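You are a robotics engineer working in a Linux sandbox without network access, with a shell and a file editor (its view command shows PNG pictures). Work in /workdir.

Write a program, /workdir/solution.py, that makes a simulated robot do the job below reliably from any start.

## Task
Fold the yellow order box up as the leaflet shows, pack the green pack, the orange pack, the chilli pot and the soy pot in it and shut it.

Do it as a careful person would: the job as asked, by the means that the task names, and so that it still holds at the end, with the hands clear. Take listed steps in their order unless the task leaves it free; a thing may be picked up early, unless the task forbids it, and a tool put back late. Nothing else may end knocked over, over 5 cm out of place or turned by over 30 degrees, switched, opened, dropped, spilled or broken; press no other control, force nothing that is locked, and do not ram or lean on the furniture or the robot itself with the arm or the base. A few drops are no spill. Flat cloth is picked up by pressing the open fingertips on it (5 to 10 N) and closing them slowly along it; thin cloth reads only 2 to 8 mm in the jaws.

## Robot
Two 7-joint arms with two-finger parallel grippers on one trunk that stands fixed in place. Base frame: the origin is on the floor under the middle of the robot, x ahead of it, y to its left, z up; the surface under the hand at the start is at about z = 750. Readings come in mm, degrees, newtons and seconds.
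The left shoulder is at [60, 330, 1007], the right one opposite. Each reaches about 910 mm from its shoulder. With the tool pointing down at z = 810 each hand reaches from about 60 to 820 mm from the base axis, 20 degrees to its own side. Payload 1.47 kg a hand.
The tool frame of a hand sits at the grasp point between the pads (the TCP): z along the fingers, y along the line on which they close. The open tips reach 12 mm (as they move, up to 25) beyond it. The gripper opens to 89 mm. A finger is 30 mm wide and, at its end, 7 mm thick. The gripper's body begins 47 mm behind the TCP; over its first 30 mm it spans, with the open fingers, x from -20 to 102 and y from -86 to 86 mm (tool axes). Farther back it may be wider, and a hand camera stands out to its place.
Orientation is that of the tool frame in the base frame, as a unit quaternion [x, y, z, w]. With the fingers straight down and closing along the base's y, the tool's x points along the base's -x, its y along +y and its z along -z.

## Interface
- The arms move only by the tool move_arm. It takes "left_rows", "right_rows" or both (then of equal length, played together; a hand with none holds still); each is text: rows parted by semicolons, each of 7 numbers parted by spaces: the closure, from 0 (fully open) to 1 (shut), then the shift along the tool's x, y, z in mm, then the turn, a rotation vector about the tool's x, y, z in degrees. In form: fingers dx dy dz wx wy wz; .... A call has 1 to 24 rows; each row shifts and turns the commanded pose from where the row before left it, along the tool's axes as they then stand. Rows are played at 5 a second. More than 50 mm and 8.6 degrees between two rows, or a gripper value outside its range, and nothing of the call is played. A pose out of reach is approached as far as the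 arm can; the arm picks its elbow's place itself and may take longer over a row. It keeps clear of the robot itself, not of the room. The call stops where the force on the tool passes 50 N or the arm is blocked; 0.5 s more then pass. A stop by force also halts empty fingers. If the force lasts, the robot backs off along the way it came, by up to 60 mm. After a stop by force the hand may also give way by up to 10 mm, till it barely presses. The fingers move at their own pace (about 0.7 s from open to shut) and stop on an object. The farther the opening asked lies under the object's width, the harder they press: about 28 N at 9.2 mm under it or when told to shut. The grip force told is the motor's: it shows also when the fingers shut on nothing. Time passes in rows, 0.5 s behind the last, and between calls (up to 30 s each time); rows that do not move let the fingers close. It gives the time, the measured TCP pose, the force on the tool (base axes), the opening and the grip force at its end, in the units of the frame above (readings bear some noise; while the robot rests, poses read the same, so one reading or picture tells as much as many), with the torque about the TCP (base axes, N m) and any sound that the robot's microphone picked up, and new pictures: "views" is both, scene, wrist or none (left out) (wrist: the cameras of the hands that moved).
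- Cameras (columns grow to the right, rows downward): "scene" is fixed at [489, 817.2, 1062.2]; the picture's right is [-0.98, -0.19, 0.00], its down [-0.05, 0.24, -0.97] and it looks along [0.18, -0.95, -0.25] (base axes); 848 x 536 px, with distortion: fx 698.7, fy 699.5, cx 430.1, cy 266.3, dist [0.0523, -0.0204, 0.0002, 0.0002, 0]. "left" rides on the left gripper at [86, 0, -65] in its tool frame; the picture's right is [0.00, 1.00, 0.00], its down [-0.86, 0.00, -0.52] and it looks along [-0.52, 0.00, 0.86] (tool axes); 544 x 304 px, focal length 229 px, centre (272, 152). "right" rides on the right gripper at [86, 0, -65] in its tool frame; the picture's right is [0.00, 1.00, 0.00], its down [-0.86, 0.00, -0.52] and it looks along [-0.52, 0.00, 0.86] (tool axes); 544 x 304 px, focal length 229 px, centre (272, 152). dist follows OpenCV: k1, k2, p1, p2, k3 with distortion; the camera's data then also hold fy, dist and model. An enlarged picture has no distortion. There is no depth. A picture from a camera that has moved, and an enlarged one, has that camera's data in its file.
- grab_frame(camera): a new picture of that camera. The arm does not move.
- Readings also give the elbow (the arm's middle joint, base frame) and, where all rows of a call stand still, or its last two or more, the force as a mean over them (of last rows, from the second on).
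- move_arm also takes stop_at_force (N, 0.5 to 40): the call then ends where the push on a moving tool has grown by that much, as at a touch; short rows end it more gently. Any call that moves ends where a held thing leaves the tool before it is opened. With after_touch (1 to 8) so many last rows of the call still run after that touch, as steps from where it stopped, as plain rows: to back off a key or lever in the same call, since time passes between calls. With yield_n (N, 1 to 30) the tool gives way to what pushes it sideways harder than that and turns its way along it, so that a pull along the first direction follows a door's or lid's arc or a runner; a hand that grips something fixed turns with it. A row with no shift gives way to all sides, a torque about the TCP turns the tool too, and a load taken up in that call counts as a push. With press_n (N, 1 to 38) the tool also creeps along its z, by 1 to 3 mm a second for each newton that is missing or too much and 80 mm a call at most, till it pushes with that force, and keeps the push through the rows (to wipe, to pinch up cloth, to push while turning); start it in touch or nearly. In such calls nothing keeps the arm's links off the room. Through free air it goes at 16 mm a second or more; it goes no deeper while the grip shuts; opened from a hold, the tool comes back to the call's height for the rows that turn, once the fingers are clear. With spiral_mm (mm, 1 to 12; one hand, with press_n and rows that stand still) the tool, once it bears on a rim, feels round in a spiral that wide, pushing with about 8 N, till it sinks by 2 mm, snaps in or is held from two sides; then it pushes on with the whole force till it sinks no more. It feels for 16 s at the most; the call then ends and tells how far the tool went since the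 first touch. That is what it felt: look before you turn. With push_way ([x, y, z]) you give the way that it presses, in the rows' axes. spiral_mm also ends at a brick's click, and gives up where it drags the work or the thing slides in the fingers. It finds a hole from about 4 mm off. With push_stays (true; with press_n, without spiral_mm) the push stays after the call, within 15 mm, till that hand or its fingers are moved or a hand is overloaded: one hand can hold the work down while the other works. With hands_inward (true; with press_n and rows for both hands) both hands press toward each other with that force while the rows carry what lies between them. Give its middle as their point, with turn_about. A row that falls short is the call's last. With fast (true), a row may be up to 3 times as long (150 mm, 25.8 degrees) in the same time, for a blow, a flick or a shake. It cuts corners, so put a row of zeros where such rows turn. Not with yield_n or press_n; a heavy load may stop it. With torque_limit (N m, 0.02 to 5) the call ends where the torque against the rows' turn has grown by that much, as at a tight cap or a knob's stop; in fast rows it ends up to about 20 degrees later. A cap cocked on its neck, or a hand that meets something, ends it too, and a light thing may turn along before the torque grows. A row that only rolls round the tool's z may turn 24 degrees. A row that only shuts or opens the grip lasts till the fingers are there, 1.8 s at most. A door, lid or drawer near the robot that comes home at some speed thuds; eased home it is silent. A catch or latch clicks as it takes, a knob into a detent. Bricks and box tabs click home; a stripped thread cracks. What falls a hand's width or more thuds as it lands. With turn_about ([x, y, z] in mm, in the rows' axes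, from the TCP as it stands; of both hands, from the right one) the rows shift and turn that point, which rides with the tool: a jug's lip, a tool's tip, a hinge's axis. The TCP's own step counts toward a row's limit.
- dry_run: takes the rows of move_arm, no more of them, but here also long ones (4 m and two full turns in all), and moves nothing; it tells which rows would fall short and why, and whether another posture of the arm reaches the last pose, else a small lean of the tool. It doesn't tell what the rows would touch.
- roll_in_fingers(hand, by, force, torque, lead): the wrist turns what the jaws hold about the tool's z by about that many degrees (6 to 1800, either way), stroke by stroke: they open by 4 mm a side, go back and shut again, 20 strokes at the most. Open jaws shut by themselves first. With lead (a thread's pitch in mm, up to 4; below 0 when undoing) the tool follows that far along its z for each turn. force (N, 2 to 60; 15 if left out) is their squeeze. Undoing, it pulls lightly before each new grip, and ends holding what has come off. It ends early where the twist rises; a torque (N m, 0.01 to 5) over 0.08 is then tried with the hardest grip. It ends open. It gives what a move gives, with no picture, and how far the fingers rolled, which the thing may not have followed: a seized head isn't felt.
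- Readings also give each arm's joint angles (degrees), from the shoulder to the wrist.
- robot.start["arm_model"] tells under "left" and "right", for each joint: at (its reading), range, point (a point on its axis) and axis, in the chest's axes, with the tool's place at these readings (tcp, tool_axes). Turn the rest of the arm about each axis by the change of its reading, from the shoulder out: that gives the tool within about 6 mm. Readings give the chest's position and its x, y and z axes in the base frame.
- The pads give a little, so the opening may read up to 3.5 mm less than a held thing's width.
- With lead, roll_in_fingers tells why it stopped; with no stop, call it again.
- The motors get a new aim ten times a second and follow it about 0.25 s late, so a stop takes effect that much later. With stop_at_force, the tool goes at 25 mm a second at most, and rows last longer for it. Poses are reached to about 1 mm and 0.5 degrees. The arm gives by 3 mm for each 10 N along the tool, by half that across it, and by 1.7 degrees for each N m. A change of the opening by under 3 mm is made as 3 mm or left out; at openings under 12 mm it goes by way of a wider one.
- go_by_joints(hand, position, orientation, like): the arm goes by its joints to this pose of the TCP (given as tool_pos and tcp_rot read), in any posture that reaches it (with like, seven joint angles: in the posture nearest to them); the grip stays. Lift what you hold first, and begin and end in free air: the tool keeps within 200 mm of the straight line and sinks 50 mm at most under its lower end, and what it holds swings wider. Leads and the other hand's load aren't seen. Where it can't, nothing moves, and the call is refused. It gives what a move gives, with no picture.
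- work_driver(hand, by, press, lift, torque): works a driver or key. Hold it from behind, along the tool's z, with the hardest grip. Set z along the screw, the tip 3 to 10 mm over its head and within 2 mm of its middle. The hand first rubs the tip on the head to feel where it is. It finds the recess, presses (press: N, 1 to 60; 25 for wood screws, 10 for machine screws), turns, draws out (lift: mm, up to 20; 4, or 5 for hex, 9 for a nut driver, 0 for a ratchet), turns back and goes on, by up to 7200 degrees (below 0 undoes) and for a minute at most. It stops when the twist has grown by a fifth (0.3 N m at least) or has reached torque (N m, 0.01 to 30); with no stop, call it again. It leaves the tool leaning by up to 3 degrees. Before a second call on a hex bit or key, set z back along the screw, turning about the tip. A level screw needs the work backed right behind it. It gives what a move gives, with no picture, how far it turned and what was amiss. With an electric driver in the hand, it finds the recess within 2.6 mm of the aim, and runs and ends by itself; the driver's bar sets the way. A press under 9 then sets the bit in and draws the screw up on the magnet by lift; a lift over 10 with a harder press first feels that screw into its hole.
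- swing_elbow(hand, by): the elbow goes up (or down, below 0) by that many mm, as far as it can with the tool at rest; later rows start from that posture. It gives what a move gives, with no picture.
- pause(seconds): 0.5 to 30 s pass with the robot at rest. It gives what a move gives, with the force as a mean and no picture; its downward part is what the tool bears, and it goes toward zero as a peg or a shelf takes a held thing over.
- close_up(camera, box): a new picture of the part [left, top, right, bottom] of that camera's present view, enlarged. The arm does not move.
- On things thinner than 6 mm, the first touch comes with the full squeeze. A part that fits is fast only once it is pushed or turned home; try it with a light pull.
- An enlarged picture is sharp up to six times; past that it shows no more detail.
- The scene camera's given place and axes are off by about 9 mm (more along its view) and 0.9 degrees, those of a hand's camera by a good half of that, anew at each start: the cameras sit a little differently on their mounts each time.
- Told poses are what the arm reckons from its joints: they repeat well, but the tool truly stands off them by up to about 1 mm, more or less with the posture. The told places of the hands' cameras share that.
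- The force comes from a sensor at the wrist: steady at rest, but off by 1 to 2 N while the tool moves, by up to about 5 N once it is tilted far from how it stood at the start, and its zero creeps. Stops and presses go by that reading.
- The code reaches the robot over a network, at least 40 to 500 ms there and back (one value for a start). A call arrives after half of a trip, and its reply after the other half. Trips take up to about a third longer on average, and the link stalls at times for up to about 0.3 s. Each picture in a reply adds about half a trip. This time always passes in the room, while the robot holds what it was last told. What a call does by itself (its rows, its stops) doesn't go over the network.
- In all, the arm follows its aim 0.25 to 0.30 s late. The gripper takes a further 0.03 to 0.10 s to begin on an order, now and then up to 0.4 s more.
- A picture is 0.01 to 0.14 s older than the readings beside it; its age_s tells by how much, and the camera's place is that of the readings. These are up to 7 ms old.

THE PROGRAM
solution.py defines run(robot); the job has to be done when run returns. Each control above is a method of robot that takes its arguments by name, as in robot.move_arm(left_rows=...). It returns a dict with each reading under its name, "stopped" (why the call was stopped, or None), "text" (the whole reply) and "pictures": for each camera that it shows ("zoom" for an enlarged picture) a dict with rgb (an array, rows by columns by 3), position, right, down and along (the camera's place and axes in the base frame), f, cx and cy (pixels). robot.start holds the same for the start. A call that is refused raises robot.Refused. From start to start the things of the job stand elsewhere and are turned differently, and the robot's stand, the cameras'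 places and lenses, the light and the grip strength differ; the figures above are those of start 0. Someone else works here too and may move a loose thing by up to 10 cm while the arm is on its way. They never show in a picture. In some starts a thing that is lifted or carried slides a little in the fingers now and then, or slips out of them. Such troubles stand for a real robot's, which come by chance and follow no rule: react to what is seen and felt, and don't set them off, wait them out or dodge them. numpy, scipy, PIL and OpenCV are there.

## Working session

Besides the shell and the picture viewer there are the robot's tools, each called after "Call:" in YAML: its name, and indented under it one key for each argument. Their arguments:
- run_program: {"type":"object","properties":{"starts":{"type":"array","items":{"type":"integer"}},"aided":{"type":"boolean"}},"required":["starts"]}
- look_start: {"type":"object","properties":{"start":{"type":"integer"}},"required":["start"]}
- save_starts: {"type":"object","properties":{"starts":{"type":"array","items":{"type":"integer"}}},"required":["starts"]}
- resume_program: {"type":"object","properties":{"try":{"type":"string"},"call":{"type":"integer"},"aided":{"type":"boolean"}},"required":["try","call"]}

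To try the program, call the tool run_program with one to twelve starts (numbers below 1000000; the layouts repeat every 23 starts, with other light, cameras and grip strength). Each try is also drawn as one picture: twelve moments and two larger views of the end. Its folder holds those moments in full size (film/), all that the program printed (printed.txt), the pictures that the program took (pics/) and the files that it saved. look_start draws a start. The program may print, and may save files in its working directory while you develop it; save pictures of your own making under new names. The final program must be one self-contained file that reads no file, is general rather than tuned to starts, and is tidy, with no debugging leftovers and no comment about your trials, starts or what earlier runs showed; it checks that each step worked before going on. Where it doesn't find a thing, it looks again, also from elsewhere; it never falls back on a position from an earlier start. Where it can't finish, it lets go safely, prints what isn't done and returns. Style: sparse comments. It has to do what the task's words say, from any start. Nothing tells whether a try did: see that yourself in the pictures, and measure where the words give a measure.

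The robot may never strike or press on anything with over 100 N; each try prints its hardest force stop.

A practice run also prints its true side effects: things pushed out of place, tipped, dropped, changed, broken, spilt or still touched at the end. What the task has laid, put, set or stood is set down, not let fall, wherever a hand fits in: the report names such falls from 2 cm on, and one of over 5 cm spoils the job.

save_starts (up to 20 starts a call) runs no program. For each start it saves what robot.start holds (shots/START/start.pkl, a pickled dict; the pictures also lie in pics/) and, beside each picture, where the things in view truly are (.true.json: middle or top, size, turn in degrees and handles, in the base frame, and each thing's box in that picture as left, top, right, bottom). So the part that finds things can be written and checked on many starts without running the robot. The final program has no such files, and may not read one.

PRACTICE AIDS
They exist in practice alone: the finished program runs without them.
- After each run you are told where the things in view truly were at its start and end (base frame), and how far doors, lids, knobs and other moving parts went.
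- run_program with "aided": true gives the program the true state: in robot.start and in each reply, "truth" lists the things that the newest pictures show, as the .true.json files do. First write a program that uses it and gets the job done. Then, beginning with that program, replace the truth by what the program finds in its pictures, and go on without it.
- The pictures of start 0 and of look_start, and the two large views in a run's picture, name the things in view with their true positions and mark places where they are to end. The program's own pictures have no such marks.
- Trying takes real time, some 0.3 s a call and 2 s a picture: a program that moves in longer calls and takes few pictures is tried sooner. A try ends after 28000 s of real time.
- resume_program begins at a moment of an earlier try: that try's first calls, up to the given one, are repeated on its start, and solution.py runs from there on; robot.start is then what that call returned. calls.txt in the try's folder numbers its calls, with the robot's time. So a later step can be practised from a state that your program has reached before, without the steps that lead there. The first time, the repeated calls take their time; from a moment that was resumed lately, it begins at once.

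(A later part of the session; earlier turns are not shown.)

```bash
cd /workdir && wc -l dev/*.py && cat dev/lib.py
```

```text
    76 dev/base.py
    13 dev/data.py
    78 dev/dbg.py
    19 dev/e1.py
    17 dev/e2.py
    20 dev/e3.py
    34 dev/e4.py
     8 dev/e5.py
    29 dev/e6.py
    16 dev/e7.py
    26 dev/e8.py
     6 dev/e9.py
    12 dev/ed.py
    17 dev/frames.py
    22 dev/grip_ortho.py
   134 dev/job.py
    27 dev/kin.py
   265 dev/lib.py
   671 dev/ops.py
   128 dev/ops2.py
    10 dev/ortho.py
   250 dev/see.py
   133 dev/sim.py
     1 dev/state.py
    10 dev/t1.py
    16 dev/t2.py
    12 dev/t3.py
    10 dev/t4.py
    30 dev/t5.py
    13 dev/t6.py
    22 dev/t7.py
     9 dev/t8.py
    22 dev/v1.py
    30 dev/v2.py
    15 dev/v3.py
    25 dev/v4.py
    13 dev/v5.py
    20 dev/v6.py
    27 dev/v7.py
    23 dev/v8.py
     8 dev/w1.py
    21 dev/w2.py
    24 dev/w3.py
     9 dev/w4.py
    11 dev/w5.py
  2382 total
import re

import numpy as np
import cv2
from scipy.optimize import least_squares
from scipy.spatial.transform import Rotation as Rot

LEFT, RIGHT = -1, 1
NAME = {LEFT: 'left', RIGHT: 'right'}
FULL = 88.8
TABLE_Z = 750
STAND_FRONT = 180
WORK_X = 485


class Failed(Exception):
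    pass


def turn(v):
    return cv2.Rodrigues(np.radians(np.asarray(v, float)))[0]


def turn_of(R):
    return Rot.from_matrix(R).as_rotvec(degrees=True)


def sind(a):
    return np.sin(np.radians(a))


def cosd(a):
    return np.cos(np.radians(a))


def wrap(a):
    return (a + 180) % 360 - 180


# ---------------------------------------------------------------- the blank
# Box frame: origin on the table under the middle of the floor, x to the right, y toward the lid.

CARD = 2.0
HALF_X, HALF_Y, WALL = 98.3, 58.4, 57.0


def blank_panels():
    """name: (parent, point on the crease, axis of the crease, outline as it lies flat)"""
    def both(half):
        return half + [(-x, y) for x, y in reversed(half)]
    corner = [(62 + 24 * cosd(a), 258.5 + 24 * sind(a)) for a in (0, 22.5, 45, 67.5, 90)]
    panels = {
        'floor': (None, (0, 0), (1, 0), both([(98.3, -58.4), (98.3, 58.4)])),
        'front': ('floor', (0, -58.4), (-1, 0), both([(96.8, -115.4), (96.8, -58.4)])),
        'back': ('floor', (0, 58.4), (1, 0), both([(96.0, 58.4), (96.0, 115.2)])),
        'lid': ('back', (0, 115.2), (1, 0), both([(90.5, 115.2), (90.5, 230.3)])),
        'tuck': ('lid', (0, 230.3), (1, 0), both([(86, 230.3)] + corner)),
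    }
    ear = [(96, 60.6), (147, 60.6), (151.3, 64.5), (151.3, 98.5), (126, 112), (96, 114)]
    wing = [(90, 117.5), (97, 118.7), (105, 122), (114, 129), (126, 145), (139.3, 167.5), (139.3, 208.5), (90, 226)]
    for s in (LEFT, RIGHT):
        for name, parent, x, shape in (
                ('front ear', 'front', 96, [(x, -y) for x, y in reversed(ear)]),
                ('back ear', 'back', 96, ear),
                ('wing', 'lid', 90, wing),
                ('outer', 'floor', 98.3, [(98.3, -60), (155.3, -60), (155.3, 60), (98.3, 60)]),
                ('top', ('outer', s), 155.3, [(155.3, -57), (160, -57), (160, 57), (155.3, 57)]),
                ('inner', ('top', s), 160, [(160, -56.5), (217, -53.5), (217, 53.5), (160, 56.5)])):
            outline = [(s * u, y) for u, y in shape]
            panels[name, s] = (parent, (s * x, 0), (0, -s), outline[::s])
    return panels


def along_outline(outline, step=7):
    points, directions = [], []
    for a, b in zip(outline, outline[1:] + outline[:1]):
        a, way = np.array([*a, 0]), np.array([*np.subtract(b, a), 0])
        n = max(1, round(np.linalg.norm(way) / step))
        points += [a + way * (k + 0.5) / n for k in range(n)]
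        directions += [way / np.linalg.norm(way)] * n
    return np.array(points), np.array(directions)


PANELS = blank_panels()
EDGES = {name: along_outline(panel[3]) for name, panel in PANELS.items()}
RIM = np.vstack([points for points, _ in EDGES.values()])

# name: (width, colour)
ITEMS = {'green pack': (50, (55, 130, 50)), 'orange pack': (50, (215, 105, 25)),
         'chilli pot': (40, (170, 35, 28)), 'soy pot': (40, (35, 25, 20))}
ITEM_TOP = 29


def pairs(*names):
    return [(name, s) for name in names for s in NAME]


# ---------------------------------------------------------------- the arms

def reach(gap):
    """How far the fingertips stand beyond the TCP at this opening."""
    return np.sqrt(55 ** 2 - (gap / 2 - 8) ** 2) - 29.7


class Pose:
    """Opening, point midway between the fingertips, and tool axes."""

    def __init__(self, gap, tip, R):
        self.gap, self.tip, self.R = gap, np.array(tip, float), R

    @property
    def tcp(self):
        return self.tip - self.R[:, 2] * reach(self.gap)

    def moved(self, by=(0, 0, 0), gap=None):
        return Pose(self.gap if gap is None else gap, self.tip + by, self.R)

    def toward(self, other, t):
        return Pose(self.gap + t * (other.gap - self.gap), self.tip + t * (other.tip - self.tip),
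                    self.R @ turn(t * turn_of(self.R.T @ other.R)))


class Place:
    """A frame lying on the table; yaw is that of its x axis."""

    def __init__(self, x, y, z, yaw):
        self.origin, self.yaw, self.R = np.array([x, y, z], float), yaw, turn([0, 0, yaw])

    def toward(self, other, t):
        return Place(*self.origin + t * (other.origin - self.origin), self.yaw + t * wrap(other.yaw - self.yaw))

    def world(self, p):
        return np.asarray(p, float) @ self.R.T + self.origin

    def local(self, p):
        return (np.asarray(p, float) - self.origin) @ self.R

    def pose(self, s, u, y, z, gap=0, cam=0, out=0, back=0, at=(0, 0)):
        """Hand pose for side s, with u = s * x. The camera points cam degrees outward from +y; the hand leans
        outward and toward +y. The point placed is `at`: (toward the camera, outward at cam = 0) from the tips' middle."""
        x = np.array([s * sind(cam), cosd(cam), 0])
        down = np.array([0, 0, -1.0])
        R = self.R @ turn([-back, s * out, 0]) @ np.column_stack([x, np.cross(down, x), down])
        return Pose(gap, self.world([s * u, y, z]) - R @ [at[0], s * at[1], 0], R)


FORWARD = np.diag([1.0, -1.0, -1.0])


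def lean_and_heading(R):
    """Splits tool axes into a lean from the vertical (rotation vector) and the camera's heading."""
    axis = np.cross([0, 0, -1], R[:, 2])
    size = np.linalg.norm(axis)
    lean = axis / max(size, 1e-9) * np.degrees(np.arctan2(size, -R[2, 2]))
    x = turn(-lean) @ R[:, 0]
    return lean, np.degrees(np.arctan2(x[1], x[0]))


def bearing(s, pose):
    """Heading from the shoulder to the wrist."""
    x, y, _ = pose.tcp - 247 * pose.R[:, 2]
    return np.degrees(np.arctan2(y + 330 * s, x - 60))


def in_reach(s, pose):
    """The pose, drawn toward the shoulder if the arm would be stretched there."""
    x, y, z = pose.tcp - 247 * pose.R[:, 2] - [60, -330 * s, 1007]
    share = min(1, np.sqrt(690 ** 2 - z ** 2) / np.hypot(x, y))
    return pose.moved([(share - 1) * x, (share - 1) * y, 0])


class Arms:
    def __init__(self, robot):
        self.robot, self.now, self.clicks = robot, dict(robot.start), 0
        self.aim = {s: self.measured(s) for s in NAME}

    def read(self, s, what):
        return np.array(self.now[NAME[s] + '_' + what], float)

    def measured(self, s, gap=None):
        gap = min(float(self.read(s, 'opening')), FULL) if gap is None else gap
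        R = Rot.from_quat(self.read(s, 'tcp_rot')).as_matrix()
        return Pose(gap, self.read(s, 'tool_pos') + R[:, 2] * reach(gap), R)

    def rows(self, s, poses):
        last, rows = self.aim[s], []
        for p in poses:
            row = [np.clip(1 - p.gap / FULL, 0, 1), *last.R.T @ (p.tcp - last.tcp), *turn_of(last.R.T @ p.R)]
            rows.append(' '.join('%.4f' % v for v in row))
            last = p
        return '; '.join(rows)

    def sample(self, s, keys, step):
        """Row poses along straight legs through the key poses."""
        last, poses = self.aim[s], []
        for key in keys:
            spin = np.linalg.norm(turn_of(last.R.T @ key.R)) / 8.3
            n = max(np.linalg.norm(key.tcp - last.tcp) / step, spin, abs(key.gap - last.gap) / max(step, 10))
            n = max(1, int(np.ceil(n - 1e-6)))
            poses += [last.toward(key, k / n) for k in range(1, n + 1)]
            last = key
        return poses

    def swing(self, s, a, b):
        """Key poses from a to b. The hand comes upright on the way, which keeps the wrist clear of its
        stretched posture, and rolls the way round that its last joint allows."""
        (lean_a, head_a), (lean_b, head_b) = lean_and_heading(a.R), lean_and_heading(b.R)
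        q = self.read(s, 'joint angles')
        near = bearing(s, a) - s * (q[6] + q[4] * cosd(q[5] / 2))
        head_a = near + wrap(head_a - near)
        head_b = bearing(s, b) + wrap(head_b - bearing(s, b))
        direct = np.linalg.norm(lean_b - lean_a) < 25 and abs(head_b - head_a) < 45
        keys = []
        for t in np.arange(1, 10) / 9:
            lean = lean_a + t * (lean_b - lean_a) if direct else max(0, 1 - 3 * t) * lean_a + max(0, 3 * t - 2) * lean_b
            head = head_a + (head_b - head_a) * np.clip(1.8 * t - 0.4, 0, 1)
            keys.append(Pose(a.gap + t * (b.gap - a.gap), a.tip + t * (b.tip - a.tip), turn(lean) @ turn([0, 0, head]) @ FORWARD))
        return keys

    def sync(self, s):
        """In free air the aim is set to the measured pose, so that errors do not add up."""
        off = np.linalg.norm(self.measured(s).tcp - self.aim[s].tcp)
        self.aim[s] = self.measured(s, self.aim[s].gap)
        if off > 15:
            raise Failed('the %s arm fell short by %d mm' % (NAME[s], off))

    def straighten(self, s):
        """Brings the elbow back over the line from shoulder to wrist."""
        q, pose = self.read(s, 'joint angles'), self.aim[s]
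        if abs(q[2]) < 10:
            return
        ahead = bearing(s, pose)
        like = [s * ahead, q[1], 0, q[3], 0, q[5], s * wrap(ahead - lean_and_heading(pose.R)[1])]
        self.now.update(self.robot.go_by_joints(hand=NAME[s], position=pose.tcp.tolist(), like=[float(v) for v in like],
                                                orientation=Rot.from_matrix(pose.R).as_quat().tolist()))
        self.sync(s)

    def move(self, ways, step=40, carrying=False, **options):
        """Takes each hand in `ways` through its key poses; returns why it stopped early, or None."""
        plans = {s: self.sample(s, keys if isinstance(keys, list) else [keys], step) for s, keys in ways.items()}
        n = max(map(len, plans.values()))
        plans = {s: p + p[-1:] * (n - len(p)) for s, p in plans.items()}
        while any(plans.values()):
            part = {s: p[:24] for s, p in plans.items()}
            reply = self.robot.move_arm(**{NAME[s] + '_rows': self.rows(s, p) for s, p in part.items()}, **options)
            self.now.update(reply)
            self.clicks += str(reply.get('heard')).count('click')
            short = re.search(r'out of reach.*', reply['text'])
            stop = reply['stopped'] or short and short.group()
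            if not stop:
                self.aim.update({s: p[-1] for s, p in part.items()})
                plans = {s: p[24:] for s, p in plans.items()}
                continue
            row = re.search(r'row (\d+)', stop)
            row = min(int(row.group(1)) if row else 24, min(map(len, part.values()))) - 1
            pressing = {s: p for s, p in self.aim.items() if s not in part and np.linalg.norm(self.measured(s).tcp - p.tcp) > 2}
            self.aim = {s: self.measured(s, part[s][row].gap if s in part else p.gap) for s, p in self.aim.items()}
            # Card that comes away from a pushing finger is also reported as a lost load.
            if 'stretched' in stop and all(len(p) > row + 1 for p in plans.values()):
                row += 1
            elif carrying or 'left the tool' not in stop:
                return stop
            rest = {s: p[row:] for s, p in plans.items()}
            return (pressing and self.move(pressing, 4)) or self.move(rest, max(step, 45), carrying, **options)
        return None
```

```bash
cd /workdir && cat dev/see.py
```

```text
# ---------------------------------------------------------------- pictures

def hand_parts(pose):
    """Corners of convex parts that together cover a hand."""
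    g, r = pose.gap / 2, reach(pose.gap)
    parts = [[(a * x, b * y, z) for a in (-1, 1) for x, y, z in shape] for b in (-1, 1) for shape in (
        [(16, g, r), (16, g + 8, r), (16, g, r - 48), (16, g + 8, r - 48), (10, g + 14, r - 13), (10, g + 14, r - 48)],
        [(15, g + 2, r - 38), (15, g + 20, r - 38), (15, 0, -60), (8, g + 52, r - 62), (8, g + 52, r - 82)])]
    parts.append([(a * x, b * y, z) for a in (-1, 1) for b in (-1, 1) for x, y, z in ((25, 52, -47), (45, 50, -260))])
    parts.append([(x, b * 17, z) for b in (-1, 1) for x, z in ((75, -62), (115, -70), (115, -110), (30, -130))])
    return [np.array(part) @ pose.R.T + pose.tcp for part in parts]


class View:
    """A hand camera's picture, white-balanced, with its yellow pixels and those that the hands hide."""

    def __init__(self, s, picture, hands, mount):
        self.s, self.picture, self.hands, self.mount = s, picture, hands, mount
        rgb = picture['rgb'].astype(np.float32)
        self.hidden = self.cover(hand_parts(hands[s])[:4] + hand_parts(hands[-s]))
        self.hidden = cv2.dilate(self.hidden, np.ones((5, 5), np.uint8) if mount.any() else np.ones((21, 21), np.uint8))
        top, low = rgb.max(axis=2), rgb.min(axis=2)
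        grey = (low > 0.7 * top) & (low > 40) & (top < 245) & (self.hidden == 0)
        tint = np.median(rgb[grey] / rgb[grey][:, 1:2], axis=0) if grey.sum() > 2000 else 1
        self.rgb = (rgb / tint).astype(np.float32)
        r, g, b = cv2.split(cv2.GaussianBlur(self.rgb, (0, 0), 0.7))
        self.yellow = ((g - b > 0.45 * (g + 8)) & (g > 0.6 * r) & (g < 0.98 * r)).astype(np.float32)
        self.vote = (2 * self.yellow - 1) * (self.hidden == 0)

    def project(self, points):
        p = self.picture
        axes = np.column_stack([p['right'], p['down'], p['along']])
        q = ((points - np.asarray(p['position'])) @ axes - self.mount[:3]) @ turn(self.mount[3:] / 10)
        return q[..., :2] / np.maximum(q[..., 2:], 5) * p['f'] + [p['cx'] - 0.5, p['cy'] - 0.5]

    def cover(self, parts):
        mask = np.zeros(self.picture['rgb'].shape[:2], np.uint8)
        corners = np.round(self.project(np.vstack(parts)) * 8).astype(np.int32)
        for part in np.split(corners, np.cumsum([len(part) for part in parts])[:-1]):
            cv2.fillConvexPoly(mask, cv2.convexHull(part), 1, shift=3)
        return mask


def pick(image, at, outside=0):
    return cv2.remap(image, at.astype(np.float32), None, cv2.INTER_LINEAR, borderValue=outside)


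def plane(place, z, half, step):
    """Points of a level square round the place; the first index runs along its x."""
    g = np.arange(-(half // step), half // step + 1) * step
    return place.world(np.dstack([*np.meshgrid(g, g, indexing='ij'), np.full((len(g), len(g)), z)]))


def panel_frames(box, angles):
    frames = {None: (box.R, box.world([0, 0, CARD / 2]))}
    for name, (parent, point, axis, _) in PANELS.items():
        R, t = frames[parent]
        fold, point = turn(np.multiply([*axis, 0], angles.get(name, 0))), np.array([*point, 0])
        frames[name] = R @ fold, t + R @ (point - fold @ point)
    return frames


def panel_corners(box, angles):
    frames = panel_frames(box, angles)
    return [np.array(outline) @ frames[name][0][:, :2].T + frames[name][1] for name, (*_, outline) in PANELS.items()]


def panel_edges(box, angles):
    """For points all along the panels' outlines: place, direction of the edge and normal of the panel."""
    frames, rows = panel_frames(box, angles), []
    for name, (points, directions) in EDGES.items():
        R, t = frames[name]
        rows.append([points @ R.T + t, directions @ R.T, np.broadcast_to(R[:, 2], points.shape)])
    return np.concatenate(rows, axis=1)


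def find_blank(views, z):
    """Best place for the flat blank anywhere on the table."""
    step, best = 6, (-np.inf, None)
    shape = np.zeros((101, 101), np.float32)
    for *_, outline in PANELS.values():
        cv2.fillPoly(shape, [np.int32(np.round(np.array(outline)[:, ::-1] / step + 50))], 1)
    shape += 0.5 * (shape - cv2.dilate(shape, np.ones((9, 9), np.uint8)))
    for yaw in range(-180, 180, 8):
        grid = plane(Place(500, 0, z, yaw), CARD, 620, step)
        votes = np.clip(sum(pick(view.vote, view.project(grid)) for view in views), -1, 1)
        score = cv2.filter2D(votes, -1, shape, borderType=cv2.BORDER_CONSTANT)
        i = np.unravel_index(score.argmax(), score.shape)
        best = max(best, (score[i], Place(*grid[i][:2], z, yaw)), key=lambda entry: entry[0])
    return best[1]


class Shape:
    """Fits the box's place, and the angles of the creases named, to its outline in the pictures."""

    def __init__(self, views, box, angles, creases=()):
        self.views, self.z, self.angles, self.creases = views, box.origin[2], angles, list(creases)
        self.guess = np.array([*box.origin[:2], box.yaw] + [angles.get(name, 0) for name in creases], float)
        self.values = self.guess

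    def model(self, values=None):
        x, y, yaw, *angles = self.values if values is None else values
        return Place(x, y, self.z, yaw), {**self.angles, **dict(zip(self.creases, angles))}

    def overlap(self, values):
        corners = panel_corners(*self.model(values))
        doubt = 0.4 * np.abs(values - self.guess)[3:].sum()
        return sum(cv2.sumElems(view.vote * view.cover(corners))[0] for view in self.views) - doubt

    def improve(self, candidates):
        score, values = max(((self.overlap(values), values) for values in candidates), key=lambda entry: entry[0])
        better = score > self.score
        if better:
            self.score, self.values = score, values
        return better

    def search(self):
        self.score, unit = self.overlap(self.values), np.eye(len(self.values))
        ways = [*unit[:2], unit[0] + unit[1], unit[0] - unit[1], 0.4 * unit[2], *1.5 * unit[3:]]
        for step in (4, 48, 24, 12, 6, 3, 1.5):
            for _ in range(8):
                if not any([self.improve([self.values + step * way, self.values - step * way]) for way in ways]):
                    break
            for way in unit[3:] if step in (48, 6) else ():
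                self.improve([self.values + (angle - self.values @ way) * way for angle in range(-50, 121, 8)])
        return self

    def match_edges(self, view, span):
        """Which outline points border the background, their outward normals and how far out the picture has them."""
        points, directions, _ = panel_edges(*self.model())
        cover, at = view.cover(panel_corners(*self.model())).astype(np.float32), view.project(points)
        out = (view.project(points + directions) - at) @ [[0, 1], [-1, 0]]
        out /= np.linalg.norm(out, axis=1, keepdims=True) + 1e-9
        out *= np.sign(np.diff(pick(cover, at[:, None] + out[:, None] * [[2], [-2]])) + 1e-6)
        t = np.arange(-span - 2.5, span + 2.6, 0.5)
        line = at[:, None] + out[:, None] * t[:, None]
        model, yellow, blue = pick(cover, line), pick(view.yellow, line), pick(view.rgb[..., 2], line)
        drop = yellow[:, :-10] + yellow[:, 3:-7] - yellow[:, 7:-3] - yellow[:, 10:] - 0.03 * np.abs(t[5:-5])
        k = drop.argmax(axis=1)
        near = np.take_along_axis(blue, k[:, None] + np.arange(1, 11), axis=1)
        rise = near[:, -1:] - near[:, :3].mean(axis=1, keepdims=True)
        card = np.clip((near[:, -1:] - near) / np.maximum(rise, 1), 0, 1).sum(axis=1)
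        offset = np.where(rise[:, 0] > 25, t[k + 1] - 0.25 + card / 2, t[k + 5])
        border = (model[:, (t < -0.9) & (t > -4)].min(axis=1) > 0.5) & (model[:, (t > 1.4) & (t < 4)].max(axis=1) < 0.5)
        border &= pick(view.hidden, line, 1).max(axis=1) == 0
        use = border & (drop.max(axis=1) > 1.2)
        return use, out[use], (at * out).sum(axis=1)[use] + offset[use], border.sum()

    def refine(self, mounts=()):
        """Least squares on the outline; the cameras' mounts, if given, are fitted too. Sets `quality`,
        the share of the outline that lies where the model has it."""
        n = len(self.values)
        for span in (7, 4, 2.5):
            matches, start = [self.match_edges(view, span) for view in self.views], self.values

            def misses(x):
                for mount, values in zip(mounts, x[n:].reshape(-1, 6)):
                    mount[:] = values
                points, _, normals = panel_edges(*self.model(x[:n]))
                rows = []
                for view, (use, out, seen, _) in zip(self.views, matches):
                    faces = [(view.project(points[use] + side * normals[use]) * out).sum(axis=1) for side in (-1, 1)]
                    rows.append(np.maximum(*faces) - seen)
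                return np.concatenate(rows + [(x[:n] - start) / 20, x[n:] / 8])
            fit = least_squares(misses, np.concatenate([self.values, *mounts]), loss='soft_l1', f_scale=0.4, max_nfev=12)
            self.values, left = fit.x[:n], misses(fit.x)[:-len(fit.x)]
        self.quality = (np.abs(left) < 1.5).sum() / max(sum(match[3] for match in matches), 60)
        return self


def flap_angle(views, box, angles, name):
    """The angle at which a flap's free edges lie best on edges in the pictures; it may stand in front of other card."""
    points, directions = EDGES[name]
    free = np.abs(points[:, 0]) > 100

    def contrast(angle):
        R, t = panel_frames(box, {**angles, name: angle})[name]
        total = 0
        for view in views:
            at = view.project(points[free] @ R.T + t)
            out = (view.project((points + directions)[free] @ R.T + t) - at) @ [[0, 1], [-1, 0]]
            line = at[:, None] + out[:, None] / np.linalg.norm(out, axis=1)[:, None, None] * [[-1.5], [0], [1.5]]
            total += np.minimum(np.ptp(np.log(pick(view.rgb[..., 1], line) + 10), axis=1), 0.4).mean()
        return total
    return max(range(30, 111, 2), key=contrast)


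def item_sketch(name, step, foot):
    """An item as seen in the plane of its top, where its foot appears shifted by `foot`:
    its colours, its extent, the part of its top that has its own colour, and a pack's stars and the label round them."""
    width, colour = ITEMS[name]
    n = 2 * ((np.array([27, 45] if width > 45 else [21, 21]) + np.abs(foot)) // step).astype(int) + 1
    x, y = np.meshgrid(*[(np.arange(3 * k) - 1.5 * k + 0.5) * step / 3 for k in n], indexing='ij')

    def outline(t):
        u, v = x - t * foot[0], y - t * foot[1]
        return (abs(u) < 26 - 3 * t) & (abs(v - 1) < 43.5 - 3 * t) if width > 45 else np.hypot(u, v) < 20 - 6 * t
    top, whole = outline(0), np.any([outline(t) for t in np.linspace(0, 1, 5)], axis=0)
    if width > 45:
        ink = ((y > 17.5) | (abs(x) > 24.5) | (y < -41)) + 0.35 * (abs(x) < 20) * ((abs(y - 7) < 3) * 1.0 - (abs(y - 29.5) < 3.5))
    else:
        ink = (np.hypot(x, y) < 16.7) - 0.3 * (np.hypot(x, y) < 8)
    image = 220 + ink[..., None] * np.subtract(colour, 220)
    star = np.hypot(abs(x) - 10, abs(y + 12.7) - 8.3)
    image[(star < 5.5) & (width > 45)] = 210, 180, 110
    image[~top] = np.multiply(colour, 0.6)
    return [cv2.resize(a.astype(np.float32), (int(n[1]), int(n[0])), interpolation=cv2.INTER_AREA)
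            for a in (image, whole, top * (ink > 0.9), star < 4.5, (star > 8) & (star < 12))]


def match_item(view, name, place, half, step, sides):
    """Best match of the item, turned like the place, in a square round it."""
    def mean(values, weights):
        return cv2.filter2D(values, -1, weights / weights.sum(), borderType=cv2.BORDER_CONSTANT)

    def damp_glare(rgb):
        return rgb - 0.6 * rgb.mean(axis=2, keepdims=True)
    eye = place.local(view.picture['position'])
    image, whole, ink, stars, label = item_sketch(name, step, eye[:2] * ITEM_TOP / eye[2] * sides)
    image = damp_glare(image)
    image = (image - np.average(image.reshape(-1, 3), axis=0, weights=whole.ravel())) * whole[..., None]
    grid = plane(place, ITEM_TOP, half + step * max(whole.shape) / 2, step)
    at = view.project(grid)
    rgb = pick(view.rgb, at)
    seen = damp_glare(rgb)
    together = sum(cv2.filter2D(seen[..., c], -1, image[..., c]) for c in range(3)) / np.sqrt((image ** 2).sum() * whole.sum())
    spread = np.sqrt(np.maximum(mean((seen ** 2).sum(axis=2), whole) - (mean(seen, whole) ** 2).sum(axis=2), 0) + 40)
    own, red = np.subtract(*ITEMS[name][1][:2]), mean(rgb[..., 0] - rgb[..., 1], ink)
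    fits = red / own > 0.1 if abs(own) > 50 else abs(red) < 18
    fits &= (mean(np.float32(pick(view.hidden, at, 1)), whole) < 0.1) & (mean(pick(view.yellow, at), ink) < 0.3)
    if ITEMS[name][0] > 45:
        tan = (rgb[..., 0] - rgb[..., 2]) / (rgb.sum(axis=2) + 30)
        fits = fits * np.clip(0.6 + 12 * (mean(tan, stars) - mean(tan, label)), 0.6, 1)
    score = together / spread * fits * (np.linalg.norm(grid[..., :2] - place.origin[:2], axis=2) <= half)
    i = np.unravel_index(score.argmax(), score.shape)
    return score[i], Place(*grid[i][:2], place.origin[2], place.yaw)


def find_item(view, name, around, half, sides=True):
    """Score and place of the item's best match within `half` of a point; in the box its sides do not show."""
    def best(places, turns, half, step):
        matches = [match_item(view, name, Place(*place.origin, place.yaw + by), half, step, sides)
                   for place in places for by in (turns if pack else [0])]
        return max(matches, key=lambda match: match[0])
    pack = ITEMS[name][0] > 45
    rough = [match_item(view, name, Place(*around, yaw), half, 3 if pack else 2.5, False) for yaw in range(0, 360, 20 if pack else 360)]
    _, place = best([place for _, place in sorted(rough, key=lambda match: -match[0])[:8]], (-7, 0, 7), 10 if pack else 24, 2)
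    return best([place], range(-6, 7, 2), 4, 1)
```

```bash
cd /workdir && sed -n 1,340p dev/ops.py
```

```text
# ---------------------------------------------------------------- the job

def arc(a0, a1, step=8):
    return np.linspace(a0, a1, int(np.ceil(abs(a1 - a0) / step)) + 1)


EAR_IN = 73
# Stances for park: camera's heading, distance from the middle, place along the box.
SURVEYS = [(75, 200, 20), (50, 190, 90), (85, 240, -30)]
SEARCHES = [(-135, 220, -40), (-60, 200, 80), (-110, 230, 110), (-160, 130, -70), (75, 200, 20)]


class Hands:
    """Moves that all steps share."""

    def __init__(self, robot):
        self.robot, self.arms = robot, Arms(robot)
        self.mounts = {s: np.zeros(6) for s in NAME}
        self.box, self.angles, self.items, self.views = None, {}, {}, []

    def P(self, *a, **k):
        return self.box.pose(*a, **k)

    def about(self, pose, point, by):
        """The pose turned about a point of the box, by a rotation vector in the box's axes."""
        R, point = turn(self.box.R @ by), self.box.world(point)
        return Pose(pose.gap, point + R @ (pose.tip - point), R @ pose.R)

    def shifted(self, s, by, gap=None):
        return self.arms.aim[s].moved(self.box.R @ np.multiply(by, [s, 1, 1]), gap)

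    def go(self, s, keys, step=40, **options):
        stop = self.arms.move({s: keys}, step, **options)
        if stop:
            raise Failed('the %s hand was stopped: %s' % (NAME[s], stop))

    def route(self, s, goal, height):
        here = self.arms.aim[s]
        z = max(self.box.origin[2] + height, here.tip[2], goal.tip[2])
        up = here.moved([0, 0, z - here.tip[2]])
        keys = [up] + self.arms.swing(s, up, goal.moved([0, 0, z - goal.tip[2]]))
        return [in_reach(s, key) for key in keys] + [goal] * 2

    def travel(self, s, goal, height=150):
        self.go(s, self.route(s, goal, height))
        self.arms.sync(s)

    def park(self, cam=75, u=200, y=20, hands=NAME):
        """Lifts the hands to either side of the box, by default to where their cameras see all of it."""
        x0, y0, z0 = self.box.origin
        stand = Place(np.clip(x0, 450, 540), np.clip(y0, -80, 80), z0, -90)
        for s in sorted(hands, key=lambda s: s * stand.local(self.arms.aim[s].tip)[0]):
            goal = stand.pose(s, u, y, 240, FULL, cam)
            if not self.is_at(s, goal):
                self.travel(s, goal, 240)
                if abs(cam) < 90:
                    self.arms.straighten(s)

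    def is_at(self, s, pose):
        here = self.arms.aim[s]
        return (np.linalg.norm(here.tip - pose.tip) < 25 and np.linalg.norm(turn_of(here.R.T @ pose.R)) < 5
                and abs(here.gap - pose.gap) < 1)

    def feel(self, s, by):
        """Creeps along `by`; returns where the fingertips touched, or None."""
        start, rest = self.arms.aim[s], self.arms.read(s, 'force')
        if not self.arms.move({s: start.moved(by)}, 2, carrying=True, stop_at_force=5):
            return None
        way = np.divide(by, np.linalg.norm(by))
        self.mark('felt %s %s' % (self.arms.aim[s].tip.round(1), (self.arms.read(s, 'force') - rest).round(1)))
        touch = self.arms.aim[s].tip
        self.go(s, self.arms.aim[s].moved(-8 * way), 8)
        return touch

    def bear_down(self, s, force):
        """Lowers the hand, which is about to touch the card, until it presses with that force."""
        rest = self.arms.read(s, 'force')[2]
        self.go(s, self.arms.aim[s].moved([0, 0, self.box.origin[2] + CARD - 3 - self.arms.aim[s].tip[2]]), 4)
        for _ in range(4):
            lack = force - (self.arms.read(s, 'force')[2] - rest)
            if lack < 2:
                return
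            self.go(s, self.arms.aim[s].moved([0, 0, -min(0.45 * lack, 4)]), 2)
        self.mark('weak press %.1f' % lack)

    def hold(self, s, u, y, gap=60, cam=0, out=0, force=16, height=150):
        self.travel(s, self.P(s, u, y, 14, gap, cam, out, at=(13.5 * np.sign(out * cam), 0)), height)
        self.bear_down(s, force)

    def let_go(self, s, by=20):
        self.go(s, self.arms.aim[s].moved([0, 0, by]), 8)

    def retreat(self):
        """Sets down what the hands hold, lets go and lifts them."""
        for s in NAME:
            self.arms.aim[s] = self.arms.measured(s, self.arms.aim[s].gap)
        for s in NAME:
            if self.arms.aim[s].tip[2] > self.box.origin[2] + 225:
                continue
            opening = float(self.arms.read(s, 'opening'))
            if opening > 1.2 and self.arms.read(s, 'finger_force') > 2:
                self.arms.move({s: self.arms.aim[s].moved([0, 0, -90])}, 4, carrying=True, stop_at_force=4)
                self.arms.move({s: [self.arms.aim[s].moved(gap=min(opening + 14, FULL))] * 3})
            here = self.arms.aim[s]
            self.arms.move({s: [in_reach(s, here.moved([0, 0, up] - 40 * here.R[:, 2])) for up in (0, 50)]}, 12)

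    def attempt(self, step, *args):
        """Runs a step; if it is stopped, the hands draw back, and the check that follows tells what was done."""
        try:
            step(*args)
        except Failed as trouble:
            print('Interrupted:', trouble)
            self.mark('INTERRUPTED %s' % trouble)
            self.retreat()

    def touching(self, s, point, face, off=0, near=0, **stance):
        """Pose with the shut fingertips against a panel, given a point in it and its normal. With `near`, the
        jaws stand that far open and the finger nearer the robot touches."""
        pose = self.P(s, *point, near, **stance)
        n = self.box.R @ np.multiply(face, [s, 1, 1])
        if near:
            pose = pose.moved(pose.R[:, 1] * np.sign(pose.R[:, 1] @ self.box.R[:, 1]) * (near / 2 + 3.25))
        return pose.moved(n * (np.abs(n @ pose.R) @ [14.5, 3.25 if near else 6.5, 0] + CARD / 2 + off))


class Eyes(Hands):
    """Keeps track of the box and the things to pack."""

    def look(self, hands=NAME):
        poses = {s: self.arms.measured(s) for s in NAME}
        return [View(s, self.robot.grab_frame(camera=NAME[s])['pictures'][NAME[s]], poses, self.mounts[s]) for s in hands]

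    def calibrate(self):
        """Views of the flat blank from three sides tell how the cameras truly sit on the hands."""
        views = []
        for stance in ((-160, 130, -70), SEARCHES[0], SURVEYS[0]):
            self.park(*stance)
            views += self.look()
        shape = Shape(views, find_blank(views, self.box.origin[2]), {}).search().refine(list(self.mounts.values()))
        self.views = [View(view.s, view.picture, view.hands, view.mount) for view in views]
        shape = Shape(self.views, shape.model()[0], {}).refine(list(self.mounts.values()))
        self.box = shape.model()[0]
        self.mark('CALIBRATED q %.2f %s' % (shape.quality, np.round(list(self.mounts.values()), 1).tolist()))
        return shape.quality > 0.7

    def survey(self, expected=(), free=(), hands=NAME):
        """Measures the box's place and the creases named as free, starting from the angles expected."""
        self.angles.update(expected)
        fits = []
        for stance in SURVEYS:
            self.park(*stance, hands=hands)
            views = self.look(hands)
            guess = self.box if self.angles else find_blank(views, self.box.origin[2])
            fits.append(Shape(views, guess, self.angles, free).search().refine())
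            if fits[-1].quality > 0.65:
                break
        shape = max(fits, key=lambda fit: fit.quality)
        self.mark('SURVEY', shape)
        if shape.quality < 0.4:
            raise Failed('the box was not recognised')
        self.views, (self.box, self.angles) = shape.views, shape.model()

    def spot(self, name, views, around=None, half=560, boxed=False):
        """Notes the item's place if one of the views shows it."""
        around = [560, 0, self.box.origin[2]] if around is None else around
        matches = [find_item(view, name, around, half, not boxed) for view in views]
        score, place = max(matches, key=lambda match: match[0])
        self.mark('spot', (name, score, place))
        if score < (0.5 if boxed or ITEMS[name][0] < 45 else 0.6):
            return False
        self.items[name] = place
        return True

    def search(self, names):
        for stance in SEARCHES:
            if names:
                self.park(*stance)
                views = self.look()
                names = [name for name in names if not self.spot(name, views)]
        if names:
            raise Failed('not found: the ' + ', the '.join(names))
        self.park()

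    def side(self, name):
        return LEFT if self.items[name].origin[1] > 0 else RIGHT


class Setup(Eyes):
    """Brings the blank to the table's edge, where a finger can get under its front wall."""

    def feel_table(self):
        self.travel(RIGHT, self.P(RIGHT, 0, 0, 22, 0, self.box.yaw + 70))
        touch = self.feel(RIGHT, [0, 0, -45])
        if touch is None:
            raise Failed('the table was not felt')
        self.box = Place(*self.box.origin[:2], touch[2] - CARD, self.box.yaw)

    def feel_edge_at(self, x, y):
        self.travel(LEFT, Pose(0, [x, y, self.box.origin[2] + 12], FORWARD), 60)
        if self.feel(LEFT, [0, 0, -21]) is not None:
            raise Failed('no gap was found in front of the table')
        touch = self.feel(LEFT, [self.box.origin[0] - x, 0, 0])
        if touch is None:
            raise Failed("the table's edge was not felt")
        return touch[0] + 15.5

    def feel_edge(self):
        """Returns a frame on the table's front edge, with y pointing into the table."""
        rim = self.box.world(RIM)
        def free(x):
            return [y for y in range(175, int(self.arms.aim[RIGHT].tip[1]) + 110, -25) if rim[np.abs(rim[:, 1] - y) < 30, 0].min(initial=np.inf) > x]
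        y1 = (free(STAND_FRONT + 75) + [175])[0]
        x1 = self.feel_edge_at(STAND_FRONT + 30, y1)
        y2 = max(min(free(x1 + 5) + [y1]), -75)
        slant = 0
        if y1 - y2 >= 100:
            slant = np.degrees(np.arctan2(x1 - self.feel_edge_at(max(x1 - 40, STAND_FRONT + 30), y2), y1 - y2))
        return Place(x1, y1, self.box.origin[2], -90 - slant)

    def choose_place(self, edge):
        middle = np.mean([item.origin[1] for item in self.items.values()])
        u = edge.local([edge.origin[0], np.clip(middle, -20, 60), 0])[0]
        return Place(*edge.world([u, 85, 0]), edge.yaw)

    def drag_ways(self, goal):
        """The blank goes most of the way before it turns, which keeps its lid off the things round it."""
        ends = [self.box, Place(*goal.world([0, 15, 0]), self.box.yaw), goal]
        if np.linalg.norm(self.box.origin - goal.origin) < 60:
            del ends[1]
        return [[a.toward(b, t) for t in np.linspace(0, 1, 13)] for a, b in zip(ends, ends[1:])]

    def clear_way(self, goal):
        swept = np.vstack([place.world(RIM) for way in self.drag_ways(goal) for place in way[2:]])[:, :2]
        moved = False
        for name, (width, _) in ITEMS.items():
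            s, here, skew = self.side(name), self.items[name].origin, self.items[name].yaw - goal.yaw
            radius, side = (49, 25 * abs(cosd(skew)) + 42 * abs(sind(skew))) if width > 45 else (20, 20)
            def clear(p):
                u, y, _ = goal.local(p)
                ahead = y - radius - max(0, WORK_X - goal.origin[0])
                return (s * u - side > (310 if ahead < 95 else 275)
                        and np.linalg.norm(swept - p[:2], axis=1).min() > radius + 6)
            out = next(d for d in range(0, 400, 10) if clear(here + goal.R[:, 0] * s * d))
            if out:
                self.move_aside(name, here + goal.R[:, 0] * s * (out + 15))
                moved = True
        return moved

    def drag(self, way):
        """Two fingertips press the blank along. It only turns with them when they press on a small panel."""
        spin = wrap(way[-1].yaw - way[0].yaw)
        if abs(spin) < 1.5:
            s, u, cam = RIGHT, 0, way[0].yaw + 70
        else:
            s, u, cam = RIGHT if spin < 0 else LEFT, 127, 90 if abs(spin) > 60 else -90
        self.hold(s, u, 0, 76, cam, force=9)
        z = self.box.local(self.arms.aim[s].tip)[2]
        self.go(s, [place.pose(s, u, 0, z, 76, cam) for place in way[1:]], 12)
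        self.mark('dragged')
        self.let_go(s)

    def align(self, goal):
        for _ in range(8):
            u, y, _ = goal.local(self.box.origin)
            if abs(u) < 15 and abs(y) < 4 and abs(wrap(self.box.yaw - goal.yaw)) < 2:
                return
            self.drag(self.drag_ways(goal)[0])
            self.survey()
        raise Failed("the blank did not come to the table's edge")


class Tray(Setup):
    """Steps 2 to 5 of the leaflet."""

    def scoop_front(self):
        """Puts the left hand's lower finger under the front wall's edge."""
        def finger(y, z, gap=60):
            return self.P(LEFT, 60, y, z, gap, -90, back=-40, at=(0, -gap / 2))
        self.travel(LEFT, finger(-135, 18), 120)
        self.go(LEFT, finger(-100, -24), 12)
        return finger

    def start_back_crease(self):
        """Bends the back wall's crease a little, so that a finger fits under the lid."""
        self.hold(RIGHT, 40, 88)
        finger = self.scoop_front()
        def carry(a, off=0):
            return finger(HALF_Y - (174 + off) * cosd(a) + 22 * sind(40), (174 + off) * sind(a) - 22 * cosd(40))
        self.go(LEFT, [carry(a) for a in arc(0, 62, 3)], 12)
        self.mark('lifted')
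        self.go(LEFT, [carry(48, 5), carry(36, 15), carry(28, 50)], 15)
        self.go(LEFT, self.shifted(LEFT, [60, 0, 40]))
        self.let_go(RIGHT, 60)
        self.travel(RIGHT, self.P(RIGHT, 30, 32, 50, 60), 60)
        self.go(RIGHT, [self.P(RIGHT, 30, 32, 26, 60), self.P(RIGHT, 30, 25, CARD - 1, 60)], 6)
        self.let_go(RIGHT)

    def raise_front(self):
        self.hold(RIGHT, 60, 25)
        finger = self.scoop_front()
        keys = [finger(-HALF_Y - 57 * cosd(a) + 20 * sind(40), 57 * sind(a) - 20 * cosd(40)) for a in arc(0, 48)]
        keys += [finger(-HALF_Y - 41 * cosd(a) - 2 * sind(a), 1 + 41 * sind(a) - 2 * cosd(a), 40) for a in arc(60, 141)]
        self.go(LEFT, keys + keys[-1:], 8)
        self.mark('front pushed')
        self.go(LEFT, [finger(-58, 48, 40), finger(-95, 75, 40)], 10)

    def raise_back(self):
        self.hold(RIGHT, 190, 0, cam=90, out=22, height=100)
        def finger(a, u=66, r=205):
            return self.P(LEFT, u, HALF_Y + r * cosd(a) + 17 * sind(a), r * sind(a) - 17 * cosd(a), 0, 0, out=63,
                          back=np.interp(a, [30, 70], [-20, 0]))
        def presser(a, r, u, out, back):
            return self.touching(LEFT, [u, HALF_Y + r * cosd(a), 1 + r * sind(a)], [0, sind(a), -cosd(a)], out=out, back=back)
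        self.travel(LEFT, finger(17, 180), 130)
        self.go(LEFT, finger(17), 25)
        self.mark('under lid')
        keys = [finger(a) for a in arc(17, 100, 5)]
        keys += [presser(105 + 25 * t, 190 - 142 * t, 66 - 26 * t, 65 - 50 * t, 25 * t) for t in np.linspace(0, 1, 9)]
        self.go(LEFT, keys, 20)
        self.mark('130')
        for a, sink in [(140, 0), (160, 9)] + [(164, sink) for sink in range(13, 27)]:
            self.go(LEFT, presser(a, 48, 40, 15, 25).moved([0, 0, -sink]), 4)
            _, y, z = self.box.local(self.arms.measured(LEFT, 0).tip)
            bent = np.degrees(np.arctan2(z - 4, y - HALF_Y))
            self.mark('press %d %.1f %.1f bent %.1f' % (sink, y, z, bent))
            if bent > 162 or np.linalg.norm(self.arms.read(LEFT, 'force')) > 39:
                break
        keys = [presser(a, 48, 40, 15, 25) for a in arc(a, 130)]
        self.go(LEFT, keys + [presser(a, 50, 40, 15 + (130 - a) * 0.7, 25) for a in arc(120, 72)], 10)
        self.go(LEFT, self.shifted(LEFT, [90, 40, 60]))
        self.let_go(RIGHT, 60)

    def bracing(self, s, u=55, y=-15, z=12):
        return self.P(s, u, y, z, 60, 90, 15, at=(13.5, 0))

    def brace(self, s):
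        """Presses the floor down, with the hand's side keeping the lid from tipping forward."""
        self.travel(s, self.bracing(s, 190, -45, 85), 85)
```

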